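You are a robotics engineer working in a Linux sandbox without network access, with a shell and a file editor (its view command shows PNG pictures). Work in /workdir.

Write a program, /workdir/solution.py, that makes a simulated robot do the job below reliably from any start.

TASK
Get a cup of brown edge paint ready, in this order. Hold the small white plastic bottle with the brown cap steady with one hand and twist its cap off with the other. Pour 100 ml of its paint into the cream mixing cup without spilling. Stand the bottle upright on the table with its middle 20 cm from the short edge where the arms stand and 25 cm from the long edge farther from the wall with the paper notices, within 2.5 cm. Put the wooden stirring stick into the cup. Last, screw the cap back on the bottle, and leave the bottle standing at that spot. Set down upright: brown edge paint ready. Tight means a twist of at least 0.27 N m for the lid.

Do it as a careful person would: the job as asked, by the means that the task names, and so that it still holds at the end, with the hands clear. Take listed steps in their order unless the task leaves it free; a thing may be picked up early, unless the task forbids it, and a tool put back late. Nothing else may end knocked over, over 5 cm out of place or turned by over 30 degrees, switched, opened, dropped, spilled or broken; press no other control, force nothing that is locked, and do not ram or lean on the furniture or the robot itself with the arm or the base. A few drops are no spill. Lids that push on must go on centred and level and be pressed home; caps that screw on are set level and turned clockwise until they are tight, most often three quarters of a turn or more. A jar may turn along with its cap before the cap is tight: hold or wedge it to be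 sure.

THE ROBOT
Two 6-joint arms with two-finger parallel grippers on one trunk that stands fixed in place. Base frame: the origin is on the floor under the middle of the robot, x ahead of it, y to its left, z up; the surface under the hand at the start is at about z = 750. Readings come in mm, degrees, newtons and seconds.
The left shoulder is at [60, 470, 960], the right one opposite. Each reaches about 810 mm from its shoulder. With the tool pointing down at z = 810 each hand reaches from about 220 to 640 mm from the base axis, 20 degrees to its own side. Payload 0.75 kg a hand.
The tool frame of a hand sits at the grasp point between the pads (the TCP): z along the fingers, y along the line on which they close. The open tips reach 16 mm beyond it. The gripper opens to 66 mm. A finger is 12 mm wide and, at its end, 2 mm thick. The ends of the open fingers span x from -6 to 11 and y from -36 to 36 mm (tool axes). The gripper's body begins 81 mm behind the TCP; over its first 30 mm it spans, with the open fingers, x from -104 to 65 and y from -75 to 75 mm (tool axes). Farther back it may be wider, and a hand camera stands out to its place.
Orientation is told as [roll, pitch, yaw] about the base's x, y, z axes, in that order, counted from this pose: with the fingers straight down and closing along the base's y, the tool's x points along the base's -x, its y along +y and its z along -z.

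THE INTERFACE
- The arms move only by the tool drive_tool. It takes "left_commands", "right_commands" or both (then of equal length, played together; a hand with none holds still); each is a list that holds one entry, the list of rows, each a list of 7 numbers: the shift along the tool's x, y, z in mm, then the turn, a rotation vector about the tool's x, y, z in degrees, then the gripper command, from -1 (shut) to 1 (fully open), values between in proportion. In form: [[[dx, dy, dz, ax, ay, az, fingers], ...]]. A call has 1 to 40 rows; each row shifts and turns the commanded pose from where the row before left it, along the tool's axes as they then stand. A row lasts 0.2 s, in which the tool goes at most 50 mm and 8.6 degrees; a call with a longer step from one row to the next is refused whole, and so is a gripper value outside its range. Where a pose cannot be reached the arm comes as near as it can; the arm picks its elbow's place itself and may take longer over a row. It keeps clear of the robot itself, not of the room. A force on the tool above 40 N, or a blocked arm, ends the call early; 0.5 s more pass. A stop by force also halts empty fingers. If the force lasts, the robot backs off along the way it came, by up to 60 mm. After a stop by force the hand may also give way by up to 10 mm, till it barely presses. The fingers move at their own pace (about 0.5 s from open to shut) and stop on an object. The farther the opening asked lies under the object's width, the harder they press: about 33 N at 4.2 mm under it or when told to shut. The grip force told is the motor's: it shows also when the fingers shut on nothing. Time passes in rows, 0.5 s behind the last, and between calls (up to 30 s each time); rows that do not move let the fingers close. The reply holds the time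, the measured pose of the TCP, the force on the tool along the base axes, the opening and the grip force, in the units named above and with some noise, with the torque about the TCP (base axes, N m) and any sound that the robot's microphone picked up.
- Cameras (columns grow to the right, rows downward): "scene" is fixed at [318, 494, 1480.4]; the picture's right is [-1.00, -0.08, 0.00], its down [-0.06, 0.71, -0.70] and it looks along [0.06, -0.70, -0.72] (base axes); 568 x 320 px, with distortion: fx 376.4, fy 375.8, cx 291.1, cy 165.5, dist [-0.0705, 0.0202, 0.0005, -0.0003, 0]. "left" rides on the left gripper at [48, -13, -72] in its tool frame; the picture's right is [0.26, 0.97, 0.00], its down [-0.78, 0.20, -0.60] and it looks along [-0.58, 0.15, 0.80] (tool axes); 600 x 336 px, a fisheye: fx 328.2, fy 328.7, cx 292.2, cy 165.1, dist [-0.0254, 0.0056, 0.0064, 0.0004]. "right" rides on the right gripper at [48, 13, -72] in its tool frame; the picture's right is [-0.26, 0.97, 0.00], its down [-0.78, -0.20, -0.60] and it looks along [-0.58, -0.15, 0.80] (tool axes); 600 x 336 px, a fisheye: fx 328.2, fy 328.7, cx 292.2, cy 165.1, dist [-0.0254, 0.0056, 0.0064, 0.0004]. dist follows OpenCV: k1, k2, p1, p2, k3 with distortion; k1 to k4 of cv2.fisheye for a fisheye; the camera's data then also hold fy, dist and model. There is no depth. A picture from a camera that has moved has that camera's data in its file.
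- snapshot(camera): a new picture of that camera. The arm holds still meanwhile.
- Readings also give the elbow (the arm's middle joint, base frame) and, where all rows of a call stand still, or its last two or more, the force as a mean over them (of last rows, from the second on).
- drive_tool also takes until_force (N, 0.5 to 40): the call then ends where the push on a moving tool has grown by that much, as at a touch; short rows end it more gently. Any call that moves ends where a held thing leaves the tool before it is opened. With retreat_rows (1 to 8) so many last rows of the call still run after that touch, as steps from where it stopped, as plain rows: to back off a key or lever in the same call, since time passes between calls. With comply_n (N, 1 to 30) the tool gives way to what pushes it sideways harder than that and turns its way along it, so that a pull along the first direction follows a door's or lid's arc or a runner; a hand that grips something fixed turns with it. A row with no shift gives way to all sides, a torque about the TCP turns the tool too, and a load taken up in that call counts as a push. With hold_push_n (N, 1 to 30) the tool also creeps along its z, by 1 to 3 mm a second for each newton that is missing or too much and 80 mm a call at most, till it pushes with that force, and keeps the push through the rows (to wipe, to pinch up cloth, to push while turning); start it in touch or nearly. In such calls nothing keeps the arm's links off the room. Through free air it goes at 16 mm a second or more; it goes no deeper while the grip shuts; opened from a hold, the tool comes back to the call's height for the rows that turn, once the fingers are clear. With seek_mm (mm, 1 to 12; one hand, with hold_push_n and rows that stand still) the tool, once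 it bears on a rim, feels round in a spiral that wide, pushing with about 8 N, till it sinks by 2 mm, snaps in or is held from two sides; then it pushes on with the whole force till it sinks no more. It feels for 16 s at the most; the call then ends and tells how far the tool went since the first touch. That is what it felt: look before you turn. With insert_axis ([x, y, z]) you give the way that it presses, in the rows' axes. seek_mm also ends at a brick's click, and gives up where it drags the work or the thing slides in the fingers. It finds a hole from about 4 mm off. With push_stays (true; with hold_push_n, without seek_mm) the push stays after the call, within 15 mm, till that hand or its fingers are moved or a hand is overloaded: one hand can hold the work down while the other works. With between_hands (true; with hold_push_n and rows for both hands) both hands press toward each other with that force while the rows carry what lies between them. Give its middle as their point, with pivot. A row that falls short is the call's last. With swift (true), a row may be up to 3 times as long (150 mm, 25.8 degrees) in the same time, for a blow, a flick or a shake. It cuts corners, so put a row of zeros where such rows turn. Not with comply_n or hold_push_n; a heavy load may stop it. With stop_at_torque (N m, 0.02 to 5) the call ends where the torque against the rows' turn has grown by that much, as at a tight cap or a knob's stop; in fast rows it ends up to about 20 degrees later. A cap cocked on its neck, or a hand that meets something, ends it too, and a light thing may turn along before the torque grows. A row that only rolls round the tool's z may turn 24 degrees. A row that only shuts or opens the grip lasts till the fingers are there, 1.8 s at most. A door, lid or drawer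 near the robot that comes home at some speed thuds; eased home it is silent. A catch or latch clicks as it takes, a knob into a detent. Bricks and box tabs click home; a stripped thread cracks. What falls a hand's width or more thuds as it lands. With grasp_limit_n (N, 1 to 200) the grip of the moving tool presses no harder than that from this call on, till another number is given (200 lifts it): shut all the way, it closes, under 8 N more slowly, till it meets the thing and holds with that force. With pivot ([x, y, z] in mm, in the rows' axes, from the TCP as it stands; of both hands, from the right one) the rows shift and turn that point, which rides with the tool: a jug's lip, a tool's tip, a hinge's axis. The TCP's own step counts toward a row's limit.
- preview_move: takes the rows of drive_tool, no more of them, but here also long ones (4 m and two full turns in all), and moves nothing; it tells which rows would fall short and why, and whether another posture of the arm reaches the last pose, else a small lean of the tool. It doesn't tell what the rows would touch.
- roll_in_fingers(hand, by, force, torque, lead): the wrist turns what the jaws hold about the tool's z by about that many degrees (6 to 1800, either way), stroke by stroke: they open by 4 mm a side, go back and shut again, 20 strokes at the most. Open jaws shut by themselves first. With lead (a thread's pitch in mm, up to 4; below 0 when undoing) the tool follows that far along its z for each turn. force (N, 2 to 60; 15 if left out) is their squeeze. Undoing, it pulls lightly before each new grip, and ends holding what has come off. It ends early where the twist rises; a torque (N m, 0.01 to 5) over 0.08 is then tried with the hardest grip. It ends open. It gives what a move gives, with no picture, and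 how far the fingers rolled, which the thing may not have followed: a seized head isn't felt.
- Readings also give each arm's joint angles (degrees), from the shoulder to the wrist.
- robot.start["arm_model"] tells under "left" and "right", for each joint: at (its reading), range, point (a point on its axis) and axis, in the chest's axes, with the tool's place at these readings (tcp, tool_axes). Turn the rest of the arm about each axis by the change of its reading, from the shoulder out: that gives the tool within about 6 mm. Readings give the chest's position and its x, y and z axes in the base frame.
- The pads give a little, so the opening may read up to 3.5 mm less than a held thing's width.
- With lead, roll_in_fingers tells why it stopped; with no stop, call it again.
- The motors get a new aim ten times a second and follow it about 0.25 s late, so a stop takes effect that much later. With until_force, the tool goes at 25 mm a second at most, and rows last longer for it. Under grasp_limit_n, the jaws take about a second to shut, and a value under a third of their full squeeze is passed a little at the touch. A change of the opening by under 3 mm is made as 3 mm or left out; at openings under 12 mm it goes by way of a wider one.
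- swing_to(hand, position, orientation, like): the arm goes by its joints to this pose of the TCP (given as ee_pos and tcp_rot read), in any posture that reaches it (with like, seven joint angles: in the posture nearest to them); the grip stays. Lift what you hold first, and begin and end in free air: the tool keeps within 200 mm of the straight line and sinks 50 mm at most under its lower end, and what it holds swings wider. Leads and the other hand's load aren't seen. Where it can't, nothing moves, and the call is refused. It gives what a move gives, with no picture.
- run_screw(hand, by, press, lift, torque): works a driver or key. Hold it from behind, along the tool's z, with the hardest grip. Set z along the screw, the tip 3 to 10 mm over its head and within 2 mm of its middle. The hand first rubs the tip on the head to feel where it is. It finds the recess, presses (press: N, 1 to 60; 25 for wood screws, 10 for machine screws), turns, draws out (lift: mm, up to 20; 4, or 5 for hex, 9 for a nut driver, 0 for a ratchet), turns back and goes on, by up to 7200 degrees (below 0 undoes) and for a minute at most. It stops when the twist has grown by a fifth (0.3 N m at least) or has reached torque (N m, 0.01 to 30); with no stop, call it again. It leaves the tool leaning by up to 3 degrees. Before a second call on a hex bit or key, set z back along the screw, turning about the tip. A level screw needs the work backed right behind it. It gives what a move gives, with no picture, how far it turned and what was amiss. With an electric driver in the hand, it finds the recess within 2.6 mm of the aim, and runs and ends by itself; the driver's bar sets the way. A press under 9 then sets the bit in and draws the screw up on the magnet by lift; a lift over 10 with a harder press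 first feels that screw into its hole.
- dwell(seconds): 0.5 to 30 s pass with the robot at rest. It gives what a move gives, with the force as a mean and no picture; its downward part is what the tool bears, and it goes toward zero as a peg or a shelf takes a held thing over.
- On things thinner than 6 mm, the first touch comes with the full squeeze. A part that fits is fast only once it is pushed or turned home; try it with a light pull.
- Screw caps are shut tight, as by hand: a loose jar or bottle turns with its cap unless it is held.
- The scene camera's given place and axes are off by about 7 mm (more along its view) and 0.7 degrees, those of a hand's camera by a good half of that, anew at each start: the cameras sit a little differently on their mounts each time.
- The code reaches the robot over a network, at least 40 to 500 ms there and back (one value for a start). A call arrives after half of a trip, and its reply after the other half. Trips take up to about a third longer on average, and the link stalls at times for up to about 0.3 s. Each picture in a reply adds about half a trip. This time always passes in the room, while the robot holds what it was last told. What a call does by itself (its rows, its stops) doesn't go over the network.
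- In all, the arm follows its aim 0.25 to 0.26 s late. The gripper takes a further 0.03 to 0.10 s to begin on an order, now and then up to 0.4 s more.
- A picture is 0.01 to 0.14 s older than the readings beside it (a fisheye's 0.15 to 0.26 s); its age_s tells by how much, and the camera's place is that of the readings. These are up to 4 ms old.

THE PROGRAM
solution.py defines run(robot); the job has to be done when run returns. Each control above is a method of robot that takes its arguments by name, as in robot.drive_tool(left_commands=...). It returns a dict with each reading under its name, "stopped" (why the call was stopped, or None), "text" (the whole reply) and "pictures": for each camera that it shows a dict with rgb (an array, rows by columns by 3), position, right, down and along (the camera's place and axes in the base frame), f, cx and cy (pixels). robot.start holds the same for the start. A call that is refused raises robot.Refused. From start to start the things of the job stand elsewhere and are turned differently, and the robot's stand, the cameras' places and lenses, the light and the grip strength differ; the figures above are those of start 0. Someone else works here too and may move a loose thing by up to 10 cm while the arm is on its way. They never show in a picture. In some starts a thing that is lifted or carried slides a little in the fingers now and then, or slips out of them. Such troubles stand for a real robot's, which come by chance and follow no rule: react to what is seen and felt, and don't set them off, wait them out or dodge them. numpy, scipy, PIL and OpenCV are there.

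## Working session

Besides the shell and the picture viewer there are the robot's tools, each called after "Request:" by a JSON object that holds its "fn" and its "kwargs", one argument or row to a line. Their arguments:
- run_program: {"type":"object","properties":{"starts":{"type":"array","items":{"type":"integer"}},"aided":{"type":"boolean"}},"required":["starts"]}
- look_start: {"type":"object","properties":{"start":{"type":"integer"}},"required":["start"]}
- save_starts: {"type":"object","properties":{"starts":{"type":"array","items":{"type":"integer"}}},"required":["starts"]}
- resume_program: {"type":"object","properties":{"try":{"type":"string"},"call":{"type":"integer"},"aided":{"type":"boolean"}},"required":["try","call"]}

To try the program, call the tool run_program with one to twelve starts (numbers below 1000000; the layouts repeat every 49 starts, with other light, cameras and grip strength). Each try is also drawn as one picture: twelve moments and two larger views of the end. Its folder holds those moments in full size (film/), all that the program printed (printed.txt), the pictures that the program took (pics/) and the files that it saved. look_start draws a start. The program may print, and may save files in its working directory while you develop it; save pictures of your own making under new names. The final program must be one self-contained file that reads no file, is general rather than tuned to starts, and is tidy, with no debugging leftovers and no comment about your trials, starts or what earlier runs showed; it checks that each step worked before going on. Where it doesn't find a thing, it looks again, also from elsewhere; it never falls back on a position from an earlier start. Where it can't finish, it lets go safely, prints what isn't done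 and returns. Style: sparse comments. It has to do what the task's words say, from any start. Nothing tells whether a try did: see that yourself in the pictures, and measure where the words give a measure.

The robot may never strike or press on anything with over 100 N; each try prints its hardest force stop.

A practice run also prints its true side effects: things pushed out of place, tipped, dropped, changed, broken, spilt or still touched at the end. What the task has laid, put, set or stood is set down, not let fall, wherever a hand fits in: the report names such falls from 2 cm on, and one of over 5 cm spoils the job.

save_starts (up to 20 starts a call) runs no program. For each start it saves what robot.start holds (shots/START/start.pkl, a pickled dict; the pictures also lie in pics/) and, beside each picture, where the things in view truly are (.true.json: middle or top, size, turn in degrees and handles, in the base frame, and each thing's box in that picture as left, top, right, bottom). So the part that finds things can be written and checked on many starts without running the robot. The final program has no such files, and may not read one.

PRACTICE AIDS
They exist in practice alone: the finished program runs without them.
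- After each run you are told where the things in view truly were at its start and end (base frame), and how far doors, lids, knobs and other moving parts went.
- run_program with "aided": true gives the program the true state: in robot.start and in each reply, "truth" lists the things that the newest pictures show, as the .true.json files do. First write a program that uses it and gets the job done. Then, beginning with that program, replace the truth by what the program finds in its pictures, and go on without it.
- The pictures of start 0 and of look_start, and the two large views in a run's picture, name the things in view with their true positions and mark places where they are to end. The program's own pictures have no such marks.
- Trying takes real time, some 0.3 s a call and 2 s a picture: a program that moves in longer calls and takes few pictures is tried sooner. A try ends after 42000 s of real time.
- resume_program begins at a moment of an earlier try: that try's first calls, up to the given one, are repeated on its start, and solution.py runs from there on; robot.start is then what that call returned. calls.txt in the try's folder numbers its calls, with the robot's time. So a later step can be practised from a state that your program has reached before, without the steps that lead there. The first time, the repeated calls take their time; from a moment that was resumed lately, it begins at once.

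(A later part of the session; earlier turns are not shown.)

```bash
cd /workdir && cat dev/job.py dev/plan.py
```

```text
class Estimate:
    """A Kalman filter for each arm's joint and camera offsets, the scene camera's error and the places of fixed things."""

    HAND = [1, 0.7, 1.2, 2.3, 2.3, 2.8, 0.4, 0.4, 0.4]
    SIGMA = {"left": HAND, "right": HAND, "scene": [7, 7, 9, 0.7, 0.7, 0.7], "bottle": [300, 300], "cup": [300, 300], "table": [300, 300, 60]}

    def __init__(self):
        ends = itertools.accumulate(map(len, self.SIGMA.values()))
        self.part = {name: slice(end - len(sigma), end) for end, (name, sigma) in zip(ends, self.SIGMA.items())}
        self.P = np.diag(np.concatenate(list(self.SIGMA.values())) ** 2)
        self.x = np.zeros(len(self.P))

    def __getitem__(self, name):
        return self.x[self.part[name]]

    def doubt(self, name):
        return np.diag(np.concatenate([np.multiply(sigma, part == name) for part, sigma in self.SIGMA.items()]) ** 2)

    def loosen(self, name, share):
        self.P = self.P + share**2 * self.doubt(name)

    def update(self, misfit, noise, anew=None):
        """Take in a measurement whose misfit(state) is zero but for noise, unless it is too unlikely."""
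        x, P = self.x, self.P + self.doubt(anew) if anew else self.P
        for _ in range(3):
            r = misfit(x)
            H = np.stack([(misfit(x + 0.01 * e) - r) / 0.01 for e in np.eye(len(x))], 1)
            weight, surprise = np.linalg.inv(H @ P @ H.T + noise), H @ (x - self.x) - r
            gain = P @ H.T @ weight
            x = self.x + gain @ surprise
        self.last = surprise, surprise @ weight @ surprise  #D
        if surprise @ weight @ surprise > 28:
            return False
        keep = np.eye(len(x)) - gain @ H
        self.x, self.P = x, keep @ P @ keep.T + gain @ noise @ gain.T
        return True


class Watch(Room):
    """Finds the things and the table's spot, and keeps their places up to date."""

    HEIGHT = {"bottle": TABLE + BOTTLE, "cup": TABLE + CUP}

    def __init__(self, robot):
        super().__init__(robot)
        pictures = robot.start["pictures"]
        scene = View(pictures["scene"], "scene")
        self.known, self.scene, self.shifts = Estimate(), (scene.eye, scene.R), 0
        self.capped, self.cup_home, self.poured, self.tightness, self.faults = True, None, 0.0, 0.0, []
        for arm in self.arms.values():
            arm.camera = calibrate_mount(pictures[arm.name], arm.p, arm.R, arm.width)

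    def camera_pose(self, camera, state):
        error = state[self.known.part[camera]]
        if camera == "scene":
            return self.scene[0] + error[:3], self.scene[1] @ rot(error[3:])
        arm = self.arms[camera]
        p, R = arm.forward(arm.q + error[:6])
        R = R @ rot(error[6:])
        return p + R @ arm.camera[0], arm.camera[1] @ R.T

    def look(self, camera):
        view = View(self.robot.snapshot(camera=camera)["pictures"][camera], camera)
        view.eye, view.R = self.camera_pose(camera, self.known.x)
        for arm in self.arms.values():
            if arm.name == camera:
                hide_hand(view, arm, arm.p, arm.R)
                self.known.loosen(camera, 0.03)
            else:
                view.hide_balls(arm.balls()[:-len(arm.load) if arm.holds == "bottle" else None])
        return view

    def learn(self, view, name, misfit, noise):
        """Take in a sighting with its misfit(eye, turn, place) and set the view right; gives the turn that took, or None."""
        def under(state):
            eye, R = self.camera_pose(view.camera, state)
            return misfit(eye, R.T @ view.R, state[self.known.part[name]])

        taken = self.known.update(under, noise)
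        note("learn", view.camera, name, taken, self.known.last[0].round(1), round(self.known.last[1], 1))  #D
        if not taken:
            if not self.known.update(under, noise, anew=name):
                return None
            self.shifts += 1
        for arm in self.arms.values():
            arm.offset = self.known[arm.name][:6].copy()
            arm.p, arm.R = arm.fk(arm.q)
        before = view.R
        view.eye, view.R = self.camera_pose(view.camera, self.known.x)
        return view.R.T @ before

    def learn_round(self, view, name, found):
        """Take in a sighting of the standing bottle or cup; gives it as seen from the corrected view."""
        ray = found.place - view.eye
        noise = found.spread + np.diag([*[0.8 + 0.002 * norm(ray)] * 3, *[0.6 if view.fisheye else 3] * 2]) ** 2
        noise[:3, :3] += np.outer(ray, ray) * 0.012**2

        def misfit(eye, turn, place):
            return np.r_[eye + turn @ ray - [*place, self.HEIGHT[name]], np.degrees(np.array(across(UP)) @ turn @ found.axis)]

        turn = self.learn(view, name, misfit, noise)
        if turn is None:
            return None
        if name == "cup" or self.cup is not None:
            self.cup = np.r_[self.known["cup"], self.HEIGHT["cup"]]
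        if name == "bottle":
            self.mouth = np.r_[self.known["bottle"], self.HEIGHT["bottle"]]
        return found._replace(place=view.eye + turn @ ray, axis=turn @ found.axis)

    def learn_corner(self, view, found):
        rays = corner_points(found.x) - view.eye

        def misfit(eye, turn, table):
            turned = rays @ turn.T
            corner, long, short = eye + turned * (TABLE - eye[2]) / turned[:, 2:]
            return np.r_[corner[:2] - table[:2], bearing(long - corner) - table[2], bearing(short - corner) + 90 - table[2]]

        self.learn(view, "table", misfit, found.spread + np.diag([*[0.8 + 0.003 * norm(rays[0])] * 2, 0.3, 0.3]) ** 2)

    def own_view(self, arm):
        """A new picture of the hand's camera, in the tool frame."""
        view = View(self.robot.snapshot(camera=arm.name)["pictures"][arm.name], arm.name)
        view.eye, view.R = arm.camera
        return view

    def field(self, arm):
        """What the hand's camera has in sight, in the tool frame."""
        view = View(self.robot.start["pictures"][arm.name], arm.name)
        view.eye, view.R = arm.camera
        hide_hand(view, arm, np.zeros(3), np.eye(3))
        return view

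    def bottle_slid(self):
        """Measure how the bottle lies in the left hand, and tell whether that has changed."""
        arm, view = self.left, self.own_view(self.left)
        if arm.width < 40:
            raise Stuck("the bottle has slipped out of the hand")
        x = find_slide(view, lambda x: held_bottle_outline(Lathe(*slid(x, arm.mouth, arm.up), view.eye)))
        note("bottle in hand", *find_slide.last, arm.mouth)  #D
        if x is None or norm(x) < 5.5:
            return False
        arm.mouth, arm.up = slid(x, arm.mouth, arm.up)
        arm.load = bottle_balls(arm.mouth, arm.up)
        return True

    def peer(self, arm, poses, points, unlike=()):
        """Look from the one of those poses that shows most of the points and is turned well away from those in unlike."""
        field, other, choices = self.field(arm), arm.other.balls(), []
        if self.mouth is not None:
            other = np.vstack([other, bottle_balls(self.mouth, UP)])
        for p, R in poses:
            seen = field.sees((points - p) @ R) & in_sight(p + R @ field.eye, points, other)
            likeness = sum(max(0, np.trace(R.T @ used) - 1) for used in unlike)
            choices.append((80 - 80 * seen.mean() + 25 * likeness, [(p, R)], None))
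        self.travel(arm, self.plan(arm, choices, "look", need=25, want=50)[0][0])
        return self.look(arm.name)

    def scan(self, shows, arm):
        """Whether shows(view) holds for the scene camera, or else for the hand's camera at one place or another."""
        if shows(self.look("scene")):
            return True
        found = False
        for place in ((420, -60), (350, 80), (560, 60), (560, -140), (340, -200)):
            with contextlib.suppress(Stuck):
                target = np.array([*place, TABLE + 50])
                poses = self.viewpoints(arm, target, (300, 360), (60, 75), range(0, 360, 30))
                found = found or bool(shows(self.peer(arm, poses, grid(target, [120, 120, 0], 40))))
        self.park(arm)
        return found

    def places(self, view, name, near, reach):
        """Where the thing's top may seem to be, given how little is known of a hand camera's tilt."""
        tilt = math.sqrt(np.diag(self.known.P)[self.known.part[view.camera]][4])
        return grid([*near[:2], self.HEIGHT[name]], [reach, reach, 12 * tilt * view.fisheye], [5, 5, 8])

    def spot_bottle(self, view, near=(475, -30), reach=340):
        found = find_bottle(view, self.places(view, "bottle", near, reach), 5, self.capped)
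        return found and self.learn_round(view, "bottle", found)

    def spot_cup(self, view, near=(475, -30), reach=340, share=0.5):
        places = self.places(view, "cup", near, reach)
        if "bottle" not in (self.left.holds, self.right.holds):
            view.hide_balls(bottle_balls(self.mouth, UP))
            places = places[np.linalg.norm((places - self.mouth)[:, :2], axis=1) > 58]
        found = find_cup(view, places, 5)
        return found and found.share > share and self.learn_round(view, "cup", found)

    def hide_things(self, view):
        view.hide_balls(bottle_balls(self.mouth, UP))
        view.hide_balls(chain(self.cup - 15 * UP, self.cup - 65 * UP, [36, 33, 30]))

    def spot_stick(self, view, near=(450, -30), reach=380):
        self.hide_things(view)
        found = find_stick(view, near, reach, lambda P: self.on_table(P, 0, 600))
        self.stick = self.stick if found is None else found
        return found is not None

    def spot_cap(self, view, near=(450, -80), reach=340):
        self.hide_things(view)
        places = grid([*near[:2], TABLE + 8], [reach, reach, 4 * view.fisheye], 3)
        found = find_cap(view, places[self.on_table(places, 0, 600)], 3)
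        note("cap", view.camera, found and (found.place, np.degrees(found.axis[:2]), found.share))  #D
        self.cap = found.place if found else self.cap
        return bool(found)

    def seek(self, name, arm):
        if not self.scan(getattr(self, "spot_" + name), arm):
            raise Stuck(f"the {name} is not to be found")

    def cup_moved(self, view=None):
        """Whether the view shows that the cup was shifted, or None if it does not show the cup."""
        before = self.cup
        return norm(self.cup - before) > 8 if self.spot_cup(view or self.look("scene"), self.cup, 130, 0.65) else None

    def sight_bottle(self, arm, reach):
        """Measure the standing bottle from close by."""
        view = self.look(arm.name)
        for half, high, step in ((min(reach, 10), 4, 2), (min(reach, 36), 9, 3), (reach, 5, 5))[:1 + (reach > 10) + (reach > 36)]:
            found = find_bottle(view, grid(self.mouth, [half, half, high], step), step, self.capped)
            if found and (found.share > 0.65 or half == reach):
                break
        found = found and self.learn_round(view, "bottle", found)
        if found:
            self.mouth = found.place
            note("sight", arm.name, self.mouth, np.degrees(found[1][:2]), round(found.share, 2), "tool", (found[0] - arm.p) @ arm.R, "dq", arm.offset.round(1))  #D
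        return bool(found)

    def calibrate(self, arm):
        """Look at bottle and cup from several sides, which tells how far the arm's readings are off."""
        used, sightings = [], 0
        while sightings < 7 and len(used) < 6:
            points = np.vstack([grid(self.mouth - 60 * UP, [32, 32, 80], [32, 32, 80]), grid(self.cup - 40 * UP, [35, 35, 45], [35, 35, 45])])
            poses = self.viewpoints(arm, points.mean(0), (250, 330), (30, 42, 54), range(0, 360, 30), ((0, -0.17),))
            view = self.peer(arm, poses, points, used)
            used.append(arm.R)
            sightings += bool(self.spot_bottle(view, self.mouth, 60)) + bool(self.spot_cup(view, self.cup, 60, 0.65))
        note("dq", len(used), arm.offset.round(1), np.sqrt(np.diag(self.known.P))[self.known.part[arm.name]][:6].round(1))  #D

    def find_table(self):
        for guess in ((230, 130), (240, -10), (330, 230)):
            corner, heading = np.array([*guess, TABLE]), 0
            for distance in (330, 210, 210):
                # From over the table, the shelf below it stays out of sight.
                poses = self.viewpoints(self.left, corner + rz(heading) @ [25, -35, 0], [distance], [89], [0], ((0, -0.17), (0, 0.1)))
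                view = self.peer(self.left, poses, corner_outline([*corner[:2], heading, heading])[0])
                hide_platform(view)
                heading, place, _ = find_corner(view, corner, 200, 5.0, np.arange(-60, 61, 1.5))
                found = fit(view, corner_outline, [*place[:2], heading, heading], [10, 10, 3, 3], (10, 6, 3, 2), floor=6.0)
                note("corner", found.x, found.met[:40].sum(), found.met[40:].sum())  #D
                if found.met.reshape(2, -1).sum(1).min() < 10:
                    break
                if distance < 300 and norm(found.x[:2] - corner[:2]) < 25:
                    return self.learn_corner(view, found)
                corner, heading = np.array([*found.x[:2], TABLE]), found.x[2:].mean()
        raise Stuck("the table's corner is not to be found")

    def bottle_put(self, mouth):
        self.mouth, self.known["bottle"][:] = mouth, mouth[:2]
        self.known.loosen("bottle", 0.01)

    def survey(self):
        for _ in range(3):
            self.known, self.shifts, self.cup = Estimate(), 0, None
            self.seek("bottle", self.right)
            self.seek("cup", self.left)
            self.park(self.right)
            self.calibrate(self.left)
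            self.find_table()
            self.park(self.left)
            self.calibrate(self.right)
            self.park(self.right)
            view = self.look("scene")
            self.spot_bottle(view, self.mouth, 130)
            self.spot_cup(view, self.cup, 130, 0.65)
            note("survey", self.mouth, self.cup, self.known["table"], self.spot(), self.shifts)  #D
            # A thing that was shifted meanwhile may have been taken for an error of the arm.
            if not self.shifts:
                break
        self.cup_home = self.cup

    def table(self):
        return np.r_[self.known["table"][:2], TABLE], rz(self.known["table"][2])

    def on_table(self, P, margin, width):
        corner, R = self.table()
        u, v = np.moveaxis((P - corner) @ R, -1, 0)[:2]
        return (u > margin) & (v < -margin) & (v > -width)

    def spot(self):
        corner, R = self.table()
        return corner + R @ [200, -250, BOTTLE]


def hide_hand(view, arm, p, R, but_cap=False):
    for side in (1, -1):
        view.hide_hull((FINGER + [0, arm.width / 2, 0]) * [1, side, 1] @ R.T + p)
    if arm.holds == "cap" and not but_cap:
        lathe = Lathe(p + R @ arm.load[0, :3], R[:, 2], view.eye)
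        view.hide_hull(np.vstack([lathe.arc(17.5, h, 0, 2 * np.pi, 20)[0] for h in (-8.5, 8.5)]))


class Room:
    """Where the things are, and how the arms get round them."""

    def __init__(self, robot):
        self.robot, self.left, self.right = robot, Arm(robot, "left"), Arm(robot, "right")
        self.left.other, self.right.other = self.right, self.left
        self.arms = {"left": self.left, "right": self.right}
        self.mouth = self.cup = self.stick = self.handle = self.cap = None
        self.setbacks, self.dice = 0, np.random.default_rng(0)

    def gap(self, arm, q, other, width=None, load=None, touching=()):
        balls = arm.balls(q, width, load)
        low = balls[:BODY_BALLS] if "table" in touching else balls
        outside = np.maximum(np.maximum(PLATFORM[0] - balls[:, :3], balls[:, :3] - PLATFORM[1]), 0)
        # Beyond the strip of table that the job uses lie other things, to be passed well above.
        floor = TABLE + np.clip(-330 - low[:, 1], 0, 110)
        gaps = [2 * (low[:, 2] - low[:, 3] - floor).min() + 5, (np.linalg.norm(outside, axis=1) - balls[:, 3]).min() + 8]
        if "arm" not in touching:
            gaps.append(ball_gap(balls, other) - 5)
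        if self.cup is not None and "cup" not in touching:
            gaps.append(post_gap(balls, self.cup, 35))
        if self.mouth is not None and "bottle" not in (*touching, arm.holds, arm.other.holds):
            gaps += [post_gap(balls, self.mouth + 3 * UP, 17), post_gap(balls, self.mouth - 36 * UP, 28)]
        if self.handle is not None:
            gaps.append(post_gap(balls, self.handle, 28))
        if self.cap is not None and "cap" not in touching:
            gaps.append(post_gap(balls, self.cap + 8 * UP, 17))
        return min(gaps)

    def rank(self, arm, choices, need=10, want=40, start=None, other=None, bent=0, **how):
        """Of choices (cost, poses, tag), the one with the best joint path, as (cost, path, tag), or None; bent asks for a side of the wrist."""
        other, best = arm.other.balls() if other is None else other, None
        # After a setback, other ways and narrower ones are tried, too.
        need, whim = need * (1 - 0.2 * self.setbacks), lambda: 5 * self.setbacks * self.dice.uniform(-1, 1)
        paths = [(cost + whim() + arm.strain(path) + 0.02 * np.abs(path[0] - arm.goal).sum(), path, tag)
                 for cost, poses, tag in choices for path in arm.traces(poses, start) if bent * path[-1][4] >= 0]
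        for cost, path, tag in sorted(paths, key=lambda choice: choice[0]):
            if best and cost >= best[0]:
                break
            gap = want
            for q in path[::-1]:
                gap = min(gap, self.gap(arm, q, other, **how))
                if gap < need:
                    break
            if gap >= need and (not best or cost + want - gap < best[0]):
                best = cost + want - gap, path, tag
                self.last_gap = gap  #D
        return best

    def plan(self, arm, choices, purpose, **how):
        best = self.rank(arm, choices, **how)
        if best is None:
            raise Stuck(f"the {arm.name} hand finds no clear way to {purpose}")
        note("plan", purpose, round(best[0]), "gap", round(self.last_gap), best[1][-1].round())  #D
        return best[1:]

    def way(self, arm, q, paths):
        """The best of these joint paths to q, if one is clear."""
        other, best = arm.other.balls(), None
        ends = [self.gap(arm, end, other) for end in (arm.goal, q)]
        for length, path in sorted(((np.abs(np.diff(path, axis=0)) @ [1, 1, 1, 0.3, 0.3, 0.3]).sum(), np.array(path).tolist()) for path in paths):
            if best and length >= best[0]:
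                break
            steps = arm.pace(path, 25, 10)
            places = np.array([arm.fk(step)[0] for step in steps])
            wanted = np.minimum(45, np.min([end + 0.25 * np.linalg.norm(places - arm.fk(at)[0], axis=1)
                                            for end, at in zip(ends, (arm.goal, q))], 0))
            gaps = np.array([self.gap(arm, step, other) for step in steps])
            cost = length + 6 * max((wanted - gaps).max(), 0)
            if gaps.min() > min(12, min(ends) - 4) and (not best or cost < best[0]):
                best = cost, path

    def travel(self, arm, q):
        home = arm.folded(-15)
        roundabout = (a + b[1:] for a, b in itertools.product(list(arm.detours(arm.goal, home))[::4], list(arm.detours(home, q))[::3]))
        path = self.way(arm, q, arm.detours(arm.goal, q)) or self.way(arm, q, roundabout)
        if not path:
            raise Stuck(f"the {arm.name} hand finds no clear way")
        self.check(arm, arm.follow(path[1:], speed=36, turn=8))

    def check(self, arm, stopped):
        if stopped:
            raise Stuck(f"the {arm.name} hand was stopped: {stopped}")

    def park(self, arm):
        """Fold the arm where it hides least of the table from the scene camera."""
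        eye, table = np.array(self.robot.start["pictures"]["scene"]["position"]), grid([450, -40, TABLE + 50], [250, 250, 0], 50)
        self.travel(arm, max(map(arm.folded, (10, -15, 35)), key=lambda q: in_sight(eye, table, arm.balls(q)).mean()))

    def viewpoints(self, arm, target, distances, rises, azimuths, spots=((0, -0.17),)):
        """Tool poses from which the hand's camera has the target at one of those spots of its picture."""
        eye, axes = arm.camera
        for spot, distance, rise, azimuth in itertools.product(spots, distances, rises, azimuths):
            ray, back = unit([*spot, 1]) @ axes, rz(azimuth) @ ry(-rise)[:, 0]
            first = between(ray, -back)
            for spin in range(0, 360, 20):
                R = rot(spin * back) @ first
                if R[2, 2] < -0.15:
                    yield target + distance * back - R @ eye, R
```

```bash
cd /workdir && cat dev/finish.py
```

```text
    def stick_grasps(self, stick):
        for end, roll, slant in itertools.product((0, 180), (0, 180), (0, 15, 30, 45)):
            R = aim(stick[2] + end, 90 - slant, roll)
            tip = np.r_[stick[:2], TABLE] - STICK_GRIP * rz(stick[2] + end)[:, 0] - R @ [-2 if roll else 8, 0, 16.5]
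            yield 0.3 * abs(slant - 25) + 0.15 * roll, [(tip + high * UP, R) for high in (90, 60, 30, 0, -6)], (end, roll, slant)

    def stick_grasp(self, arm, stick):
        return self.rank(arm, self.stick_grasps(stick), need=6, width=32, load=NOTHING, touching=("table", "arm"))

    def rakes(self):
        """Ways to draw the stick sideways with both fingertips, to where it can be taken."""
        for side, length in itertools.product((90, -90), (25, 40, 60, 80, 110)):
            out = rz(self.stick[2] + side)[:, 0]
            after = np.r_[(self.stick - length * out)[:2], self.stick[2]]
            points, grasp = stick_outline(after)[0], self.stick_grasp(self.left, after)
            free = min(np.linalg.norm((points - thing)[:, :2], axis=1).min() for thing in (self.cup, self.mouth)) > 42
            overhang = 1 - self.on_table(points, 0, 600).mean()
            for lean, roll in itertools.product((5, 12, 20, 28, 36), (0, 180)) if grasp and free and overhang < 0.38 else ():
                R = aim(self.stick[2] + side, 90 - lean, roll)
                tip = np.r_[self.stick[:2], TABLE] - R @ [-2 if roll else 8, 0, 16.5]
                places = [(20, 70), (20, 10), (20, -4), (8 - length, -4), (14 - length, 20), (14 - length, 70)]
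                yield grasp[0] + 0.2 * length + 0.3 * lean + 60 * overhang, [(tip + far * out + high * UP, R) for far, high in places], out * (length + 12)

    def rake(self, path, draw):
        arm = self.left
        arm.grip(60)
        self.travel(arm, path[0])
        self.check(arm, arm.go(*arm.fk(path[1]), speed=10, settle=1.0))
        if self.press_down(arm, 13, 28):
            self.check(arm, arm.go(arm.p - draw - 1.5 * UP, least=0.4, speed=4, free=False))
            note("raked", arm.p, arm.force)  #D
            arm.relax()
        self.check(arm, arm.go(arm.p + 6 * unit(draw) + 70 * UP, least=0.4, speed=8, free=False))

    def sight_stick(self, arm, reach):
        heading = self.stick[2]
        found = self.spot_stick(self.look(arm.name), self.stick, reach + 100)
        self.stick[2] = heading + wrap(2 * (self.stick[2] - heading)) / 2
        note("stick", found, self.stick, np.array(find_stick.share))  #D
        return found

    def pinch_stick(self, arm, path, way):
        """Go down round the stick's end, grip and lift; tells whether the hand has it."""
        aimed = self.stick.copy()
        note("pinch", arm.name, way)  #D
        arm.grip(32)
        self.travel(arm, path[0])
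        if not self.sight_stick(arm, 110) or norm(self.stick - aimed) > 25:
            return False
        for stage, high in ((2, 0), (3, 10)):
            p, R = next(poses for _, poses, tag in self.stick_grasps(self.stick) if tag == way)[stage]
            self.check(arm, arm.go(p + high * UP, R, speed=10, settle=1.0))
            if stage == 2 and (not self.sight_stick(arm, 20) or norm(self.stick - aimed) > 35):
                break
        else:
            if self.press_down(arm, 13, 28):
                self.check(arm, arm.go(arm.p - 1.5 * UP, least=0, speed=4, free=False))
                arm.grip(0)
                note("stick width", arm.width, arm.force, arm.p - p)  #D
                along = rz(self.stick[2] + way[0])[:, 0]
                arm.tip, arm.along = (np.array([*self.stick[:2], arm.p[2] - p[2] + TABLE + 2]) + 75 * along - arm.p) @ arm.R, along @ arm.R
                arm.up = UP @ arm.R
                if 9 < arm.width < 17 and not arm.go(arm.fk(arm.goal)[0] + 70 * UP, speed=8, free=False) and arm.width > 9:
                    arm.holds, arm.load = "stick", chain(arm.tip - 7 * arm.along, arm.tip - 143 * arm.along, [8] * 10)
                    return True
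        arm.grip(32)
        self.check(arm, arm.go([*arm.p[:2], TABLE + 110], least=0.4, speed=12, free=False))
        return False

    def lay_down(self, arm, cost=lambda p, R: 0):
        """Put the stick or the cap on a free part of the table."""
        places = [place for place in self.free_places(self.spot())[::7] if norm((place - self.mouth)[:2]) > 110]
        poses = [(place, rz(turn) @ self.upright(arm)) for place in places for turn in range(0, 360, 45)]
        choices = [(cost(p, R), [(p + high * UP, R) for high in (100, 35, 10)], None)
                   for p, R in poses if self.on_table(placed(arm.load, p, R)[:, :3], 20, 330).all()]
        path, _ = self.plan(arm, choices, "a free place", need=5, width=66, touching=("table",))
        self.travel(arm, path[0])
        self.check(arm, arm.follow(path[1:2], speed=10))
        if not self.press_down(arm, 12, 45):
            raise Stuck(f"the {arm.holds} does not come to rest on the table")
        if arm.holds == "cap":
            self.cap = arm.p + arm.R @ arm.load[0, :3]
        self.let_go(arm)

    def lay_cap_aside(self):
        things = np.vstack([self.cup, self.mouth, self.spot(), self.spot() + 110 * unit(self.left.shoulder - self.spot())])

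        def crowding(p, _):
            gaps = np.linalg.norm((things - p)[:, :2], axis=1)
            return (np.maximum(0, 170 - gaps) ** 2).sum() / 60 + (0 if self.stick is None else max(0, 130 - norm((p - self.stick)[:2])))

        self.lay_down(self.right, crowding)

    def fetch_stick(self):
        """With the right hand, move the stick to where the left one can take it."""
        arm = self.right

        def awkward(p, R):
            grasp = self.stick_grasp(self.left, [*(p + R @ (arm.tip - 75 * arm.along))[:2], bearing(R @ arm.along)])
            return grasp[0] if grasp else 500

        if arm.holds == "cap":
            self.lay_cap_aside()
        grasp = not arm.holds and self.stick_grasp(arm, self.stick)
        if arm.holds or grasp and self.pinch_stick(arm, *grasp[1:]):
            self.lay_down(arm, awkward)

    def take_stick(self):
        """End with the stick in the left hand, beyond whose reach it is first raked or fetched nearer."""
        left, right = self.left, self.right
        for _ in range(8):
            note("stick", self.stick)  #D
            grasp = not right.holds == "stick" and self.stick_grasp(left, self.stick)
            rake = not grasp and right.holds == "cap" and self.rank(left, self.rakes(), need=5, width=60, touching=("table",))
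            if grasp and self.pinch_stick(left, *grasp[1:]):
                return
            if rake:
                self.rake(*rake[1:])
            elif not grasp:
                self.fetch_stick()
            self.find_again("stick", left if grasp or rake else right)
        raise Stuck("the stick could not be picked up")

    def insertions(self):
        arm = self.left
        for azimuth, slope, spin in itertools.product(range(0, 360, 30), (8, 16), range(0, 360, 15)):
            out = rz(azimuth)[:, 0]
            down = rz(azimuth) @ ry(slope) @ -UP
            R = rot(spin * down) @ between(arm.along, down)
            tip = self.cup - slope / 2 * out - (CUP - CUP_FLOOR - 5) * UP
            nearness = out @ unit((self.mouth - self.cup) * [1, 1, 0]) + out @ unit((self.left.shoulder - self.mouth) * [1, 1, 0]) / 2
            poses = [(tip - R @ arm.tip + high * UP, R) for high in (125, 80, 40, 0)]
            yield 8 * nearness - 0.3 * slope + 12, poses, (R, tip - self.cup, out)

    def over_cup(self):
        """Hold the stick over the cup, once that is seen to stand where it was aimed at."""
        arm = self.left
        self.cup_moved()
        for _ in range(4):
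            path, way = self.plan(arm, self.insertions(), "the cup", need=5, load=arm.load[-3:])
            self.travel(arm, path[0])
            moved = self.cup_moved()
            if moved is None:
                poses = self.viewpoints(self.right, self.cup, (260, 330), (35, 50), range(180, 360, 20), ((-0.33, -0.3),))
                moved = self.cup_moved(self.peer(self.right, poses, cup_outline(Lathe(self.cup, UP, self.right.shoulder))[0][::3]))
                self.park(self.right)
            if not moved:
                return way
        raise Stuck("the cup does not stay in its place")

    def dip_stick(self):
        arm = self.left
        R, tip, out = self.over_cup()
        self.look("left")  #D
        self.check(arm, arm.go(self.cup + tip - R @ arm.tip + 105 * UP, R, speed=8, settle=2.0))
        self.check(arm, arm.go(self.cup + tip - R @ arm.tip, speed=8))
        self.look("left")  #D
        arm.relax()
        arm.grip(24, rows=3)
        arm.grip(50, rows=3)
        arm.holds, arm.load, self.handle = None, NOTHING, self.cup + 40 * out + 36 * UP
        p = arm.fk(arm.goal)[0]
        self.check(arm, arm.go(p - 35 * R[:, 2], least=0.6, speed=6))
        self.check(arm, arm.go(p - 50 * R[:, 2] + 50 * UP, least=0, speed=12))
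        arm.grip(66)

    def sight_handle(self, view):
        cup = find_cup(view, grid(self.cup, [32, 32, 8 * view.fisheye], 4), 4)
        top = cup and find_handle(view, cup.place)
        note("handle", cup and cup.place, top, cup and find_handle.score)  #D
        if top is not None:
            self.handle = self.cup + top - cup.place
        return top is not None

    def put_stick_in(self):
        arm = self.left
        if not arm.holds:
            self.park(arm)
            if self.right.holds == "stick" or self.scan(self.spot_stick, arm):
                self.handle = None
                self.take_stick()
        if arm.holds:
            self.dip_stick()
        if not self.sight_handle(self.look("left")) and not self.scan(self.sight_handle, arm):
            raise Stuck("the stick is not seen in the cup")

    def pinch_cap(self):
        """Take the cap from the table; tells whether the hand has it."""
        arm, aimed = self.right, self.cap
        path, R = self.plan(arm, self.cap_grasps(self.cap + 3 * UP, (0, 15, 30)), "the cap", need=5, touching=("table", "cap"))
        self.travel(arm, path[0])
        for reach, high in ((130, 40), (20, 18), (10, 18), (10, 18)):
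            if not self.spot_cap(self.look("right"), self.cap, reach) or norm((self.cap - aimed)[:2]) > 20:
                break
            self.check(arm, arm.go(self.cap + high * UP - CAP_DEPTH * R[:, 2], R, speed=8, settle=0.7))
        else:
            if self.press_down(arm, 12, 30):
                self.check(arm, arm.go(arm.p - 1.5 * UP, least=0, speed=4, free=False))
                arm.grip(0)
                arm.up, arm.load = UP @ arm.R, np.array([[0, 0, CAP_DEPTH, 19]])
                if arm.width > 28 and not arm.go(arm.p + 70 * UP, speed=8, free=False):
                    arm.holds, self.cap = "cap", None
                    return True
        arm.grip(66)
        self.check(arm, arm.go([*arm.p[:2], TABLE + 110], least=0.4, speed=12, free=False))
        return False

    def take_cap(self):
        """End with the cap square in the right hand; from afar it is taken aslant and first laid down nearer."""
        arm = self.right
        if self.left.holds:
            self.set_down(self.mouth)
        self.park(self.left)
        arm.grip(66)
        for _ in range(5):
            self.find_again("cap", arm)
            if self.pinch_cap():
                if arm.up[2] < -0.99:
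                    return self.park(arm)
                self.lay_cap_aside()
        raise Stuck("the cap could not be picked up")

    def cap_in_hand(self):
        arm, view = self.right, self.own_view(self.right)
        hide_hand(view, arm, np.zeros(3), np.eye(3), but_cap=True)
        found = find_held_cap(view, arm.load[0, :3])
        note("cap in hand", found and (found.place, np.degrees(-found.axis[0]), found.share), arm.load[0, :3])  #D
        if found:
            arm.load[0, :3], arm.up = found.place, found.axis

    def cap_opening(self):
        return self.right.load[0, :3] - 8 * self.right.up

    def cap_offset(self):
        """Where the held cap's opening is, from the bottle's mouth."""
        return self.right.p + self.right.R @ self.cap_opening() - self.mouth

    def cap_pose(self, R, axis, tilt, aside, high, along=0):
        """The right hand's pose with the cap tilted about axis, its opening so far toward its low side and so high over the mouth."""
        R = rot(tilt * axis) @ R @ between(self.right.up, -UP)
        return self.mouth + aside * np.cross(axis, UP) + high * UP + along * axis - R @ self.cap_opening(), R

    def hooks(self):
        for cost, _, R in self.cap_grasps(self.mouth + CAP_SEAT * UP, (0,), -140):
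            for axis in (R[:, 0], -R[:, 0]):
                poses = [self.cap_pose(R, axis, *at) for at in ((0, 0, 60), (HOOK, 2.5, 22), (HOOK, -5, -6), (0, 0, -15))]
                yield cost - 10 * np.cross(axis, UP) @ self.left.R[:, 2], poses, (R, axis)

    def seat_cap(self):
        """Hook the tilted cap's low side over the neck, then level it; tells whether it sank on."""
        arm = self.right
        path, way = self.plan(arm, self.hooks(), "the bottle's mouth", touching=("bottle", "arm"))
        self.travel(arm, path[0])
        self.cap_in_hand()
        if not self.sight_bottle(arm, 36):
            raise Stuck("the bottle's mouth is not in sight")
        self.check(arm, arm.go(*self.cap_pose(*way, HOOK, 2.5, 22), speed=8, settle=1.0))
        self.sight_bottle(arm, 6)
        self.check(arm, arm.go(*self.cap_pose(*way, HOOK, 2.5, 8), speed=4, settle=0.7))
        for at in ((HOOK, 2.5, -3), (HOOK, -2, -4.5, 2.5), (HOOK, -3.5, -5.5, -2.5), (HOOK, -5, -6), (0, -4, -7.5), (0, 0, -14)):
            self.check(arm, arm.go(*self.cap_pose(*way, *at), speed=2, turn=1.5, free=False))
            note("hook", self.cap_offset(), arm.force.round())  #D
        self.look("right")  #D
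        return self.cap_offset()[2] < -4.5

    def centre_on_cap(self):
        """Grip the seated cap anew, so that the wrist turns it about its own axis."""
        arm, left = self.right, self.left
        arm.relax()
        on_bottle = (arm.p + arm.R @ arm.load[0, :3] - left.p) @ left.R
        arm.grip(50, rows=2)
        cap = left.p + left.R @ on_bottle
        self.look("right")  #D
        self.check(arm, arm.go(cap + CAP_DEPTH * UP, between(arm.R[:, 2], -UP) @ arm.R, speed=4, settle=0.7))
        self.look("right")  #D
        arm.relax()
        arm.grip(0)
        arm.load[0, :3], arm.up = (cap - arm.p) @ arm.R * [1, 0, 1], -UP
        self.check(arm, arm.go(arm.p - (self.cap_offset()[2] + 14) * UP, speed=2, free=False))
        note("centred", arm.load[0, :3], arm.width, self.cap_offset(), arm.force.round())  #D
        self.look("right")  #D

    def tighten(self):
        """Turn the cap till it resists firmly; tells whether it went far enough for that to mean tight."""
        arm, turned, slack, twists, seat = self.right, 0, 3, [0], self.cap_offset()
        while turned < 700 and twists[-1] < TWIST and sum(twist > 0.25 for twist in twists) < 30:
            before = arm.q[5]
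            if before > 160:
                arm.relax()
                if self.pull_cap():
                    return False
                self.shift_grip(-150)
                continue
            if slack < 3:
                self.roll(np.clip((TWIST + 0.06 - arm.twist) / WRIST_SPRING, 0.6, 3))
                slack = slack + 1 if abs(arm.twist) < 0.13 else 0
            elif self.roll(min(168 - before, 50), 5 if turned < 180 else 1.5, stop_at_torque=0.12):
                slack = 0
            turned += arm.q[5] - before
            twists.append(arm.twist)
            note("twist", turned, arm.twist, self.cap_offset(), arm.reply.get("sound"))  #D
            # A cap that only lies on the rim wanders off as it turns.
            if norm((self.cap_offset() - seat)[:2]) > 8:
                return False
        self.look("right")  #D
        print(f"[{turned:.0f}]", end=" ")  #D
        self.tightness = max(twists)
        return turned > 180 and self.tightness > 0.34

    def screw_cap(self):
        arm = self.right
        if not arm.holds and not self.capped:
            self.take_cap()
        self.uncap()
        for _ in range(5):
            if self.seat_cap():
                arm.holds = "thread"
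                if abs(arm.load[0, 0]) > OFF_CENTRE or abs(arm.up[0]) > 0.03:
                    self.centre_on_cap()
                if self.tighten():
                    self.capped = True
                    return
                if arm.holds == "thread":
                    self.unscrew()
            arm.relax()
            self.check(arm, arm.go(arm.p + 45 * UP, speed=6, free=False))
        raise Stuck("the cap does not take the thread")

    def leave(self):
        left, right = self.left, self.right
        if right.holds:
            self.let_go(right)
        self.park(right)
        if left.holds:
            self.set_down(self.spot())
        self.park(left)
        for allowed in (12, 15, 20):
            if self.off_spot() < allowed:
                return
            self.carry_by_cap(self.spot())
        raise Stuck("the bottle does not stay at its spot")

    def recover(self):
        """See what the hands still hold, and draw them back unless that is the bottle."""
        left, right = self.left, self.right
        lost = [arm.holds for arm in (left, right) if arm.width < 6]
        for arm in (right, left):
            arm.relax()
            if arm.width < 6:
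                arm.holds, arm.load = None, NOTHING
        if right.holds == "bottle":
            self.press_down(right, 3, 150)
            self.bottle_put(right.p + right.R @ right.mouth)
            self.let_go(right)
        if right.holds == "thread" and not (left.holds and self.pull_cap()):
            self.capped = True
            self.let_go(right)
        for arm in (right, left):
            if arm.holds == "bottle":
                continue
            if not arm.holds and arm.fingers < -0.9:
                arm.grip(min(66, arm.width + 20))
            if arm.holds and arm.p[2] < TABLE + 220:
                arm.go(arm.p + 110 * UP, least=0, speed=10, free=False)
            elif arm.p[2] < TABLE + 220:
                self.back_off(arm, 60)
            self.park(arm)
            if not arm.holds:
                arm.grip(66)
        if "bottle" in lost:
            self.seek("bottle", left)
        if "cap" in lost:
            self.scan(self.spot_cap, right)

    def attempt(self, step):
        for self.setbacks in range(4):
            try:
                if self.setbacks:
                    self.recover()
                step()
                return True
            except Exception as trouble:
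                print(f"{step.__name__}: {trouble}")
                note("TROUBLE", traceback.format_exc()[-700:])  #D
        return False

    def give_up(self):
        with contextlib.suppress(Stuck):
            self.recover()
        if self.left.holds == "bottle":
            self.set_down(self.work_spot() if self.bottle_lifted() and self.hindrance(self.cup) > 150 else self.spot())
        for arm in self.arms.values():
            if arm.holds:
                self.lay_down(arm)
            self.park(arm)


def run(robot):
    job = Job(robot)
    steps = {job.survey: "find the bottle, the cup and the spot", job.make_room: "clear the way to the spot",
             job.uncap: "twist the cap off", job.pour: "pour 100 ml into the cup", job.stand_bottle: "stand the bottle at its spot",
             job.put_stick_in: "put the stick into the cup", job.screw_cap: "screw the cap back on", job.leave: "leave the bottle at its spot"}
    undone = list(itertools.dropwhile(job.attempt, steps))
    if undone:
        job.attempt(job.give_up)
    for fault in job.faults + [steps[step] for step in undone]:
        print("Not done:", fault)
    if not undone and not job.faults:
        print(f"Brown edge paint ready: {job.poured:.0f} ml in the cup, the cap turned to {job.tightness:.2f} N m, "
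              f"the bottle {job.off_spot():.0f} mm from its spot.")
```

```bash
cd /workdir && cat dev/mockall.sh dev/mock.py dev/build.sh dev/wrap.py dev/ed.py; cat dev/m0.txt | tail -30
```

```text
# usage: mockall.sh "seeds" [moved]
cd /workdir; export OMP_NUM_THREADS=1
for s in $1; do python dev/mock.py "range(0,49,2)" $s $2 > /tmp/m_${s}_0.txt & python dev/mock.py "range(1,49,2)" $s $2 > /tmp/m_${s}_1.txt; wait; echo seed $s; cat /tmp/m_${s}_?.txt | awk '/^[a-z_]+: /{if(!m)m=$0; n++; next} {if(n||/FAIL/) print substr($0,1,150), "<<", n, m; n=0; m=""}'; done
PARTS=['motion','body','vision','shapes','plan','job','steps','finish']; exec(open('/workdir/dev/env.py').read())
import time,traceback
NOTES=[]
def note(*a): NOTES.append(a)
class Fake:
    def __init__(s,n): s.start=start(n); s.T=truth(n)
def put(self,q): self.q=np.array(q,float); self.p,self.R=self.fk(self.q)
def fplay(self,path,**o): self.cmd=np.array(path[-1]); put(self,self.goal)
Arm.play=fplay
def ffollow(self,points,**o):
    self.goal=np.array(points[-1],float); self.cmd=self.goal.copy(); put(self,self.goal)
    low=0
    if self.holds=='bottle' and (self.R@self.up)[2]>.99: low=898-(self.p+self.R@self.mouth)[2]
    elif self.p[2]<790: low=max(750-(self.p+self.R@[x,0,16.5])[2] for x in(-2,8))
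    if low>0: put(self,self.inverse(self.p+low*UP,self.R,self.q+self.offset)-self.offset)
Arm.follow=ffollow; Arm.call=lambda *a,**k:None; Arm.settle=lambda *a,**k:None
def frelax(s): s.goal=s.q.copy()
Arm.relax=frelax
def fgrip(s,o,**k): s.fingers=o/33-1; s.width=o if o else (13 if s.width<33 and s.p[2]<800 else 31.9 if s.name=='right' else 51)
Arm.grip=fgrip
find_stick.share=0,0
class M(Job):
    def look(s,camera):
        v=View(s.robot.start['pictures'][camera],camera); return v
    def spot_bottle(s,*a): s.mouth=s.mouth if s.mouth is not None else s.m0.copy(); return True
    def spot_cup(s,*a): s.cup=s.c0.copy() if s.cup is None else s.cup; return Sighting(s.cup,UP,1,None)
    def spot_stick(s,*a): s.stick=s.s0.copy(); return True
    def spot_cap(s,*a): return True
    def bottle_slid(s): return False
    def let_go(s,arm):
        if arm.holds=='stick': s.s0=np.r_[(arm.p+arm.R@(arm.tip-75*arm.along))[:2],bearing(arm.R@arm.along)]; note('plan','c FETCH',0,0,0)
        Job.let_go(s,arm)
    def sight_bottle(s,arm,reach): return True
    def cap_in_hand(s): pass
    def rake(s,path,draw):
        note('plan','the RAKE',0,0,0); s.travel(s.left,path[0]); s.left.follow(path); s.s0=s.s0-draw*(1-12/norm(draw))
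    def shift_cup(s,arm,path,shift): s.travel(arm,path[0]); arm.follow(path); s.cup=s.cup+shift
    def sight_handle(s,v): return True
    def cup_moved(s,v=None):
        if getattr(s,'late',None) is not None and not s.capped: s.cup,s.late=s.late,None; return True
        return False
    def tighten(s): s.right.follow([s.right.goal+[0,0,0,0,0,260]]); return True
    def find_table(s):
        c=np.r_[s.t0[:2],750]; h=s.t0[2]
        for corner,heading,distance in((np.array([230,130,750.]),0,330),(c,h,210)):
            poses=s.viewpoints(s.left, corner + rz(heading) @ [25, -35, 0], [distance], [89], [0], ((0, -0.17), (0, 0.1)))
            s.peer(s.left, poses, corner_outline([*corner[:2], heading, heading])[0])
        s.known['table'][:]=s.t0
    def pour(s):
        R,rim=s.bring_to_cup(); [s.tilt_to(R,t) for t in(50,100,0)]
def setup(n,seed=0,moved=0):
    r=Fake(n); j=M(r); T=r.T; rng=np.random.default_rng(seed*100+n)
    j.jit=rng.normal(0,3,(3,3))*[1,1,0]*(seed>0)+0.
    if seed:
        for a in j.arms.values(): a.offset=rng.normal(0,1,6)*Estimate.HAND[:6]; put(a,a.q)
    j.m0=np.r_[T['brown paint bottle']['centre'][:2],898.]+j.jit[0]; j.c0=np.r_[T['mixing cup']['centre'][:2],840.]+j.jit[1]
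    t=T.get('steel table',dict(top=[880,-170,750],yaw=-90)); h=t['yaw']+90; c=np.array(t['top'])+rz(h)@[-630,380,0]; j.t0=np.r_[c[:2],h]
    t=T['stirring stick']; j.s0=np.r_[t['centre'][:2],t['yaw']]+j.jit[2]*[1,1,.5]; j.known['table'][:]=j.t0
    while moved==3:
        s=j.s0+rz(rng.uniform(0,360))[:,0]*rng.uniform(40,100); P=stick_outline(s)[0]
        if j.on_table(P,5,400).all() and min(np.linalg.norm((P-x)[:,:2],axis=1).min() for x in(j.m0,j.c0,j.spot()))>40: j.s0=s; break
    late,c00=moved==4,j.c0.copy(); moved=2 if late else moved
    while moved in(1,2):
        d=rz(rng.uniform(0,360))[:,0]*rng.uniform(40,100); m,c=(j.m0+d,j.c0) if moved==1 else (j.m0,j.c0+d)
        j.known['table'][:]=j.t0; j.spot_stick()
        if norm((m-c)[:2])>85 and j.on_table((m,c)[moved-1],45,400) and (moved==1 or norm((c-j.spot())[:2])>75) and min(np.linalg.norm((stick_outline(j.stick)[0]-x)[:,:2],axis=1).min() for x in((m,c)[moved-1],))>40: j.m0,j.c0=m,c; break
    if late: j.late,j.c0=j.c0,c00
    return j
STEPS='survey make_room uncap pour stand_bottle put_stick_in screw_cap leave'.split()
def short(a):
    if a[0]=='cup shift': return f'CUP {a[1]} {a[2]} {a[4][:2].round()}'
    if a[0]=='TROUBLE' and 'Stuck' not in a[1]: return a[1]
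    if a[0]=='plan': return f'{"CARRY" if a[1][:2]=="ca" else a[1].split()[-1]}:{a[2]}/{a[4]}' if a[1]!='look' and (a[2]>60 or 'RAKE' in a[1] or a[4]<12 or a[1][0]=='c') else ''
    return f'P:{a[2]},{a[3]}/{a[4]}{a[5]}' if a[0]=='pour way' else ''
if __name__=='__main__':
  seed,moved=([int(a) for a in sys.argv[2:]]+[0,0])[:2]
  for n in eval(sys.argv[1]):
    NOTES.clear(); t0=time.time(); err=''
    try:
        j=setup(n,seed,moved)
        for step in STEPS:
            if not j.attempt(getattr(j,step)): raise Stuck('gave up')
        if seed==9: j.left.holds=None; j.give_up()
    except Stuck as e: err=f'FAIL {step}: {e} {j.mouth[:2].round()} {j.cup[:2].round()} {j.spot()[:2].round()}'
    except Exception: err=traceback.format_exc()
    print(n,err,round(time.time()-t0),'|',' '.join(filter(None,map(short,NOTES))),flush=True)
cd /workdir; cat dev/{motion,body,vision,shapes,plan,job,steps,finish,wrap}.py > solution.py
[ -n "$1" ] && sed -i "s/^RESUME=None/RESUME=('$1','$2','${3:-$2}')/" solution.py
python -c "import ast;ast.parse(open('solution.py').read())"


import pickle,glob,traceback,time
np.set_printoptions(precision=2,suppress=True,linewidth=200)
RESUME=None
class Log:
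    def __init__(s,robot,n=0):
        s.r=robot; s.Refused=robot.Refused; s.start=robot.start; s.n=n; s.log={}; s.clock=0; s.truth={}; s.keep('start',{},robot.start)
    def keep(s,name,k,o):
        s.log[s.n]=(name,k,{**o,'pictures':{c:{a:b for a,b in p.items() if a!='rgb'} for c,p in o.get('pictures',{}).items()}})
        s.clock=o.get('clock',s.clock)
        for t in o.get('truth',[]): s.truth[t['name']]=t
    def __getattr__(s,name):
        def g(**k):
            s.n+=1; o=getattr(s.r,name)(**k); s.keep(name,k,o)
            if o.get('stopped'): note('STOPPED',name,o['stopped'])
            if o.get('sound'): note('SOUND',o['sound'])
            if name=='snapshot' and o.get('truth'):
                NOTES.append('      '+k['camera']+' truth '+' '.join(f"{t['name'].split()[-1]}{[round(v) for v in t['centre']]}/{round(t.get('tilt',0))}" for t in o['truth'] if t['name'] in('brown paint bottle','lid','mixing cup','stirring stick')))
            return o
        return g
NOTES=[]; LOG=None; MARKS={}
def note(*a): NOTES.append(f'#{LOG.n} {LOG.clock:.0f}s '+' '.join(str(round(float(x),2)) if isinstance(x,(float,np.floating)) else str(x) for x in a).replace('array',''))
def state(j): return pickle.dumps(({k:(v.__dict__ if k=='known' else v) for k,v in j.__dict__.items() if k not in('robot','left','right','arms')},[{k:v for k,v in a.__dict__.items() if k not in('robot','other','reply')} for a in(j.left,j.right)],LOG.n))
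_init,_attempt,_run=Job.__init__,Job.attempt,run
def init(job,robot):
    if not RESUME: return _init(job,robot)
    d,arms,LOG.n=pickle.loads(pickle.load(open(f'/workdir/runs/{RESUME[0]}/marks.pkl','rb'))[RESUME[1]])
    job.cap=None; job.__dict__.update(d); job.known=Estimate(); job.known.__dict__.update(d['known']); job.robot=LOG; job.left,job.right=Arm.__new__(Arm),Arm.__new__(Arm); job.arms=dict(left=job.left,right=job.right)
    for a,o,s in zip((job.left,job.right),(job.right,job.left),arms): a.__dict__.update(s); a.robot=LOG; a.other=o; a.reply={'clock':0,'stopped':None}
    pics=pickle.load(open(f'/workdir/runs/{RESUME[0]}/log.pkl','rb'))[0][2]['pictures']
    LOG.start={**robot.start,'pictures':{c:{**p,'rgb':np.zeros((320,568,3) if c=='scene' else (336,600,3),np.uint8)} for c,p in pics.items()}}
def attempt(job,step):
    name=step.__name__
    if RESUME and not MARKS and name!=RESUME[-1]: return True
    MARKS[name]=state(job); note('=====',name); print(name,LOG.n,end='; ')
    return _attempt(job,step)
Job.__init__,Job.attempt=init,attempt
def run(robot):
    global LOG
    LOG=Log(robot); t0=time.process_time()
    try: _run(LOG)
    finally:
        note('cpu',time.process_time()-t0)
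        pickle.dump(LOG.log,open('log.pkl','wb')); pickle.dump(MARKS,open('marks.pkl','wb')); open('notes.txt','w').write('\n'.join(NOTES)+'\n')
def sub(f,a,b,n=1):
    f=f if '/' in f else f'/workdir/dev/{f}.py'
    s=open(f).read(); assert a in s,(f,a); open(f,'w').write(s.replace(a,b) if n==0 else s.replace(a,b,n))
def cut(f,a,b,new=''):
    f=f'/workdir/dev/{f}.py'; s=open(f).read(); i=s.index(a); j=s.index(b,i) if b else len(s); open(f,'w').write(s[:i]+new+s[j:])
0  6 | P:24,20/40(315, 210, 12) CARRY:34/23
2  6 | P:25,42/40(300, 340, 14) CARRY:26/23
4  8 | CUP left 83 [36. 21.] P:23,20/40(315, 210, 12) CARRY:38/23
6  6 | CARRY:7/40 P:33,23/40(300, 210, 16) CARRY:24/23
8  6 | P:25,42/40(285, 250, 28) CARRY:25/23 CARRY:6/40 CARRY:6/40
10  6 | P:25,44/40(285, 340, 16) CARRY:24/23
12  9 | CUP left 87 [21. 36.] bottle:64/38 P:25,25/40(330, 210, 18) CARRY:38/23 RAKE:73/27 bottle:62/25
14  6 | P:25,22/40(315, 210, 14) CARRY:27/23
16  5 | CARRY:23/40 P:24,32/40(300, 210, 18) CARRY:24/23
18  5 | P:41,28/40(300, 210, 20) CARRY:29/23
20  6 | CARRY:15/40 P:25,51/40(285, 340, 16) CARRY:24/23 CARRY:6/40 CARRY:6/40
22  5 | P:44,19/40(285, 210, 18) CARRY:32/23
24  6 | CARRY:6/40 P:30,24/40(300, 210, 16) CARRY:33/23 RAKE:32/40
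26  7 | CARRY:6/40 P:30,26/40(285, 210, 18) CARRY:26/23
28  7 | CARRY:7/40 bottle:62/38 P:31,25/40(315, 210, 18) CARRY:33/23
30  6 | P:25,52/40(285, 340, 16) CARRY:25/23
32  5 | P:24,21/40(285, 210, 20) CARRY:24/23
34  6 | P:24,18/40(315, 210, 10) CARRY:35/23
36  6 | P:24,23/40(300, 210, 16) CARRY:45/23
38  6 | CARRY:10/40 P:26,41/40(270, 340, 14) CARRY:24/23
40  6 | CARRY:7/40 P:25,41/40(270, 340, 14) CARRY:24/23 CARRY:6/40 CARRY:6/40
42  6 | P:25,32/40(285, 210, 24) CARRY:24/23
44  7 | P:35,23/40(285, 210, 20) CARRY:24/23 RAKE:53/18
46  8 | CARRY:8/40 P:27,44/40(255, 340, 16) CARRY:49/40 CARRY:13/40 CARRY:25/40
48  5 | P:26,65/40(270, 340, 38) CARRY:26/23
```

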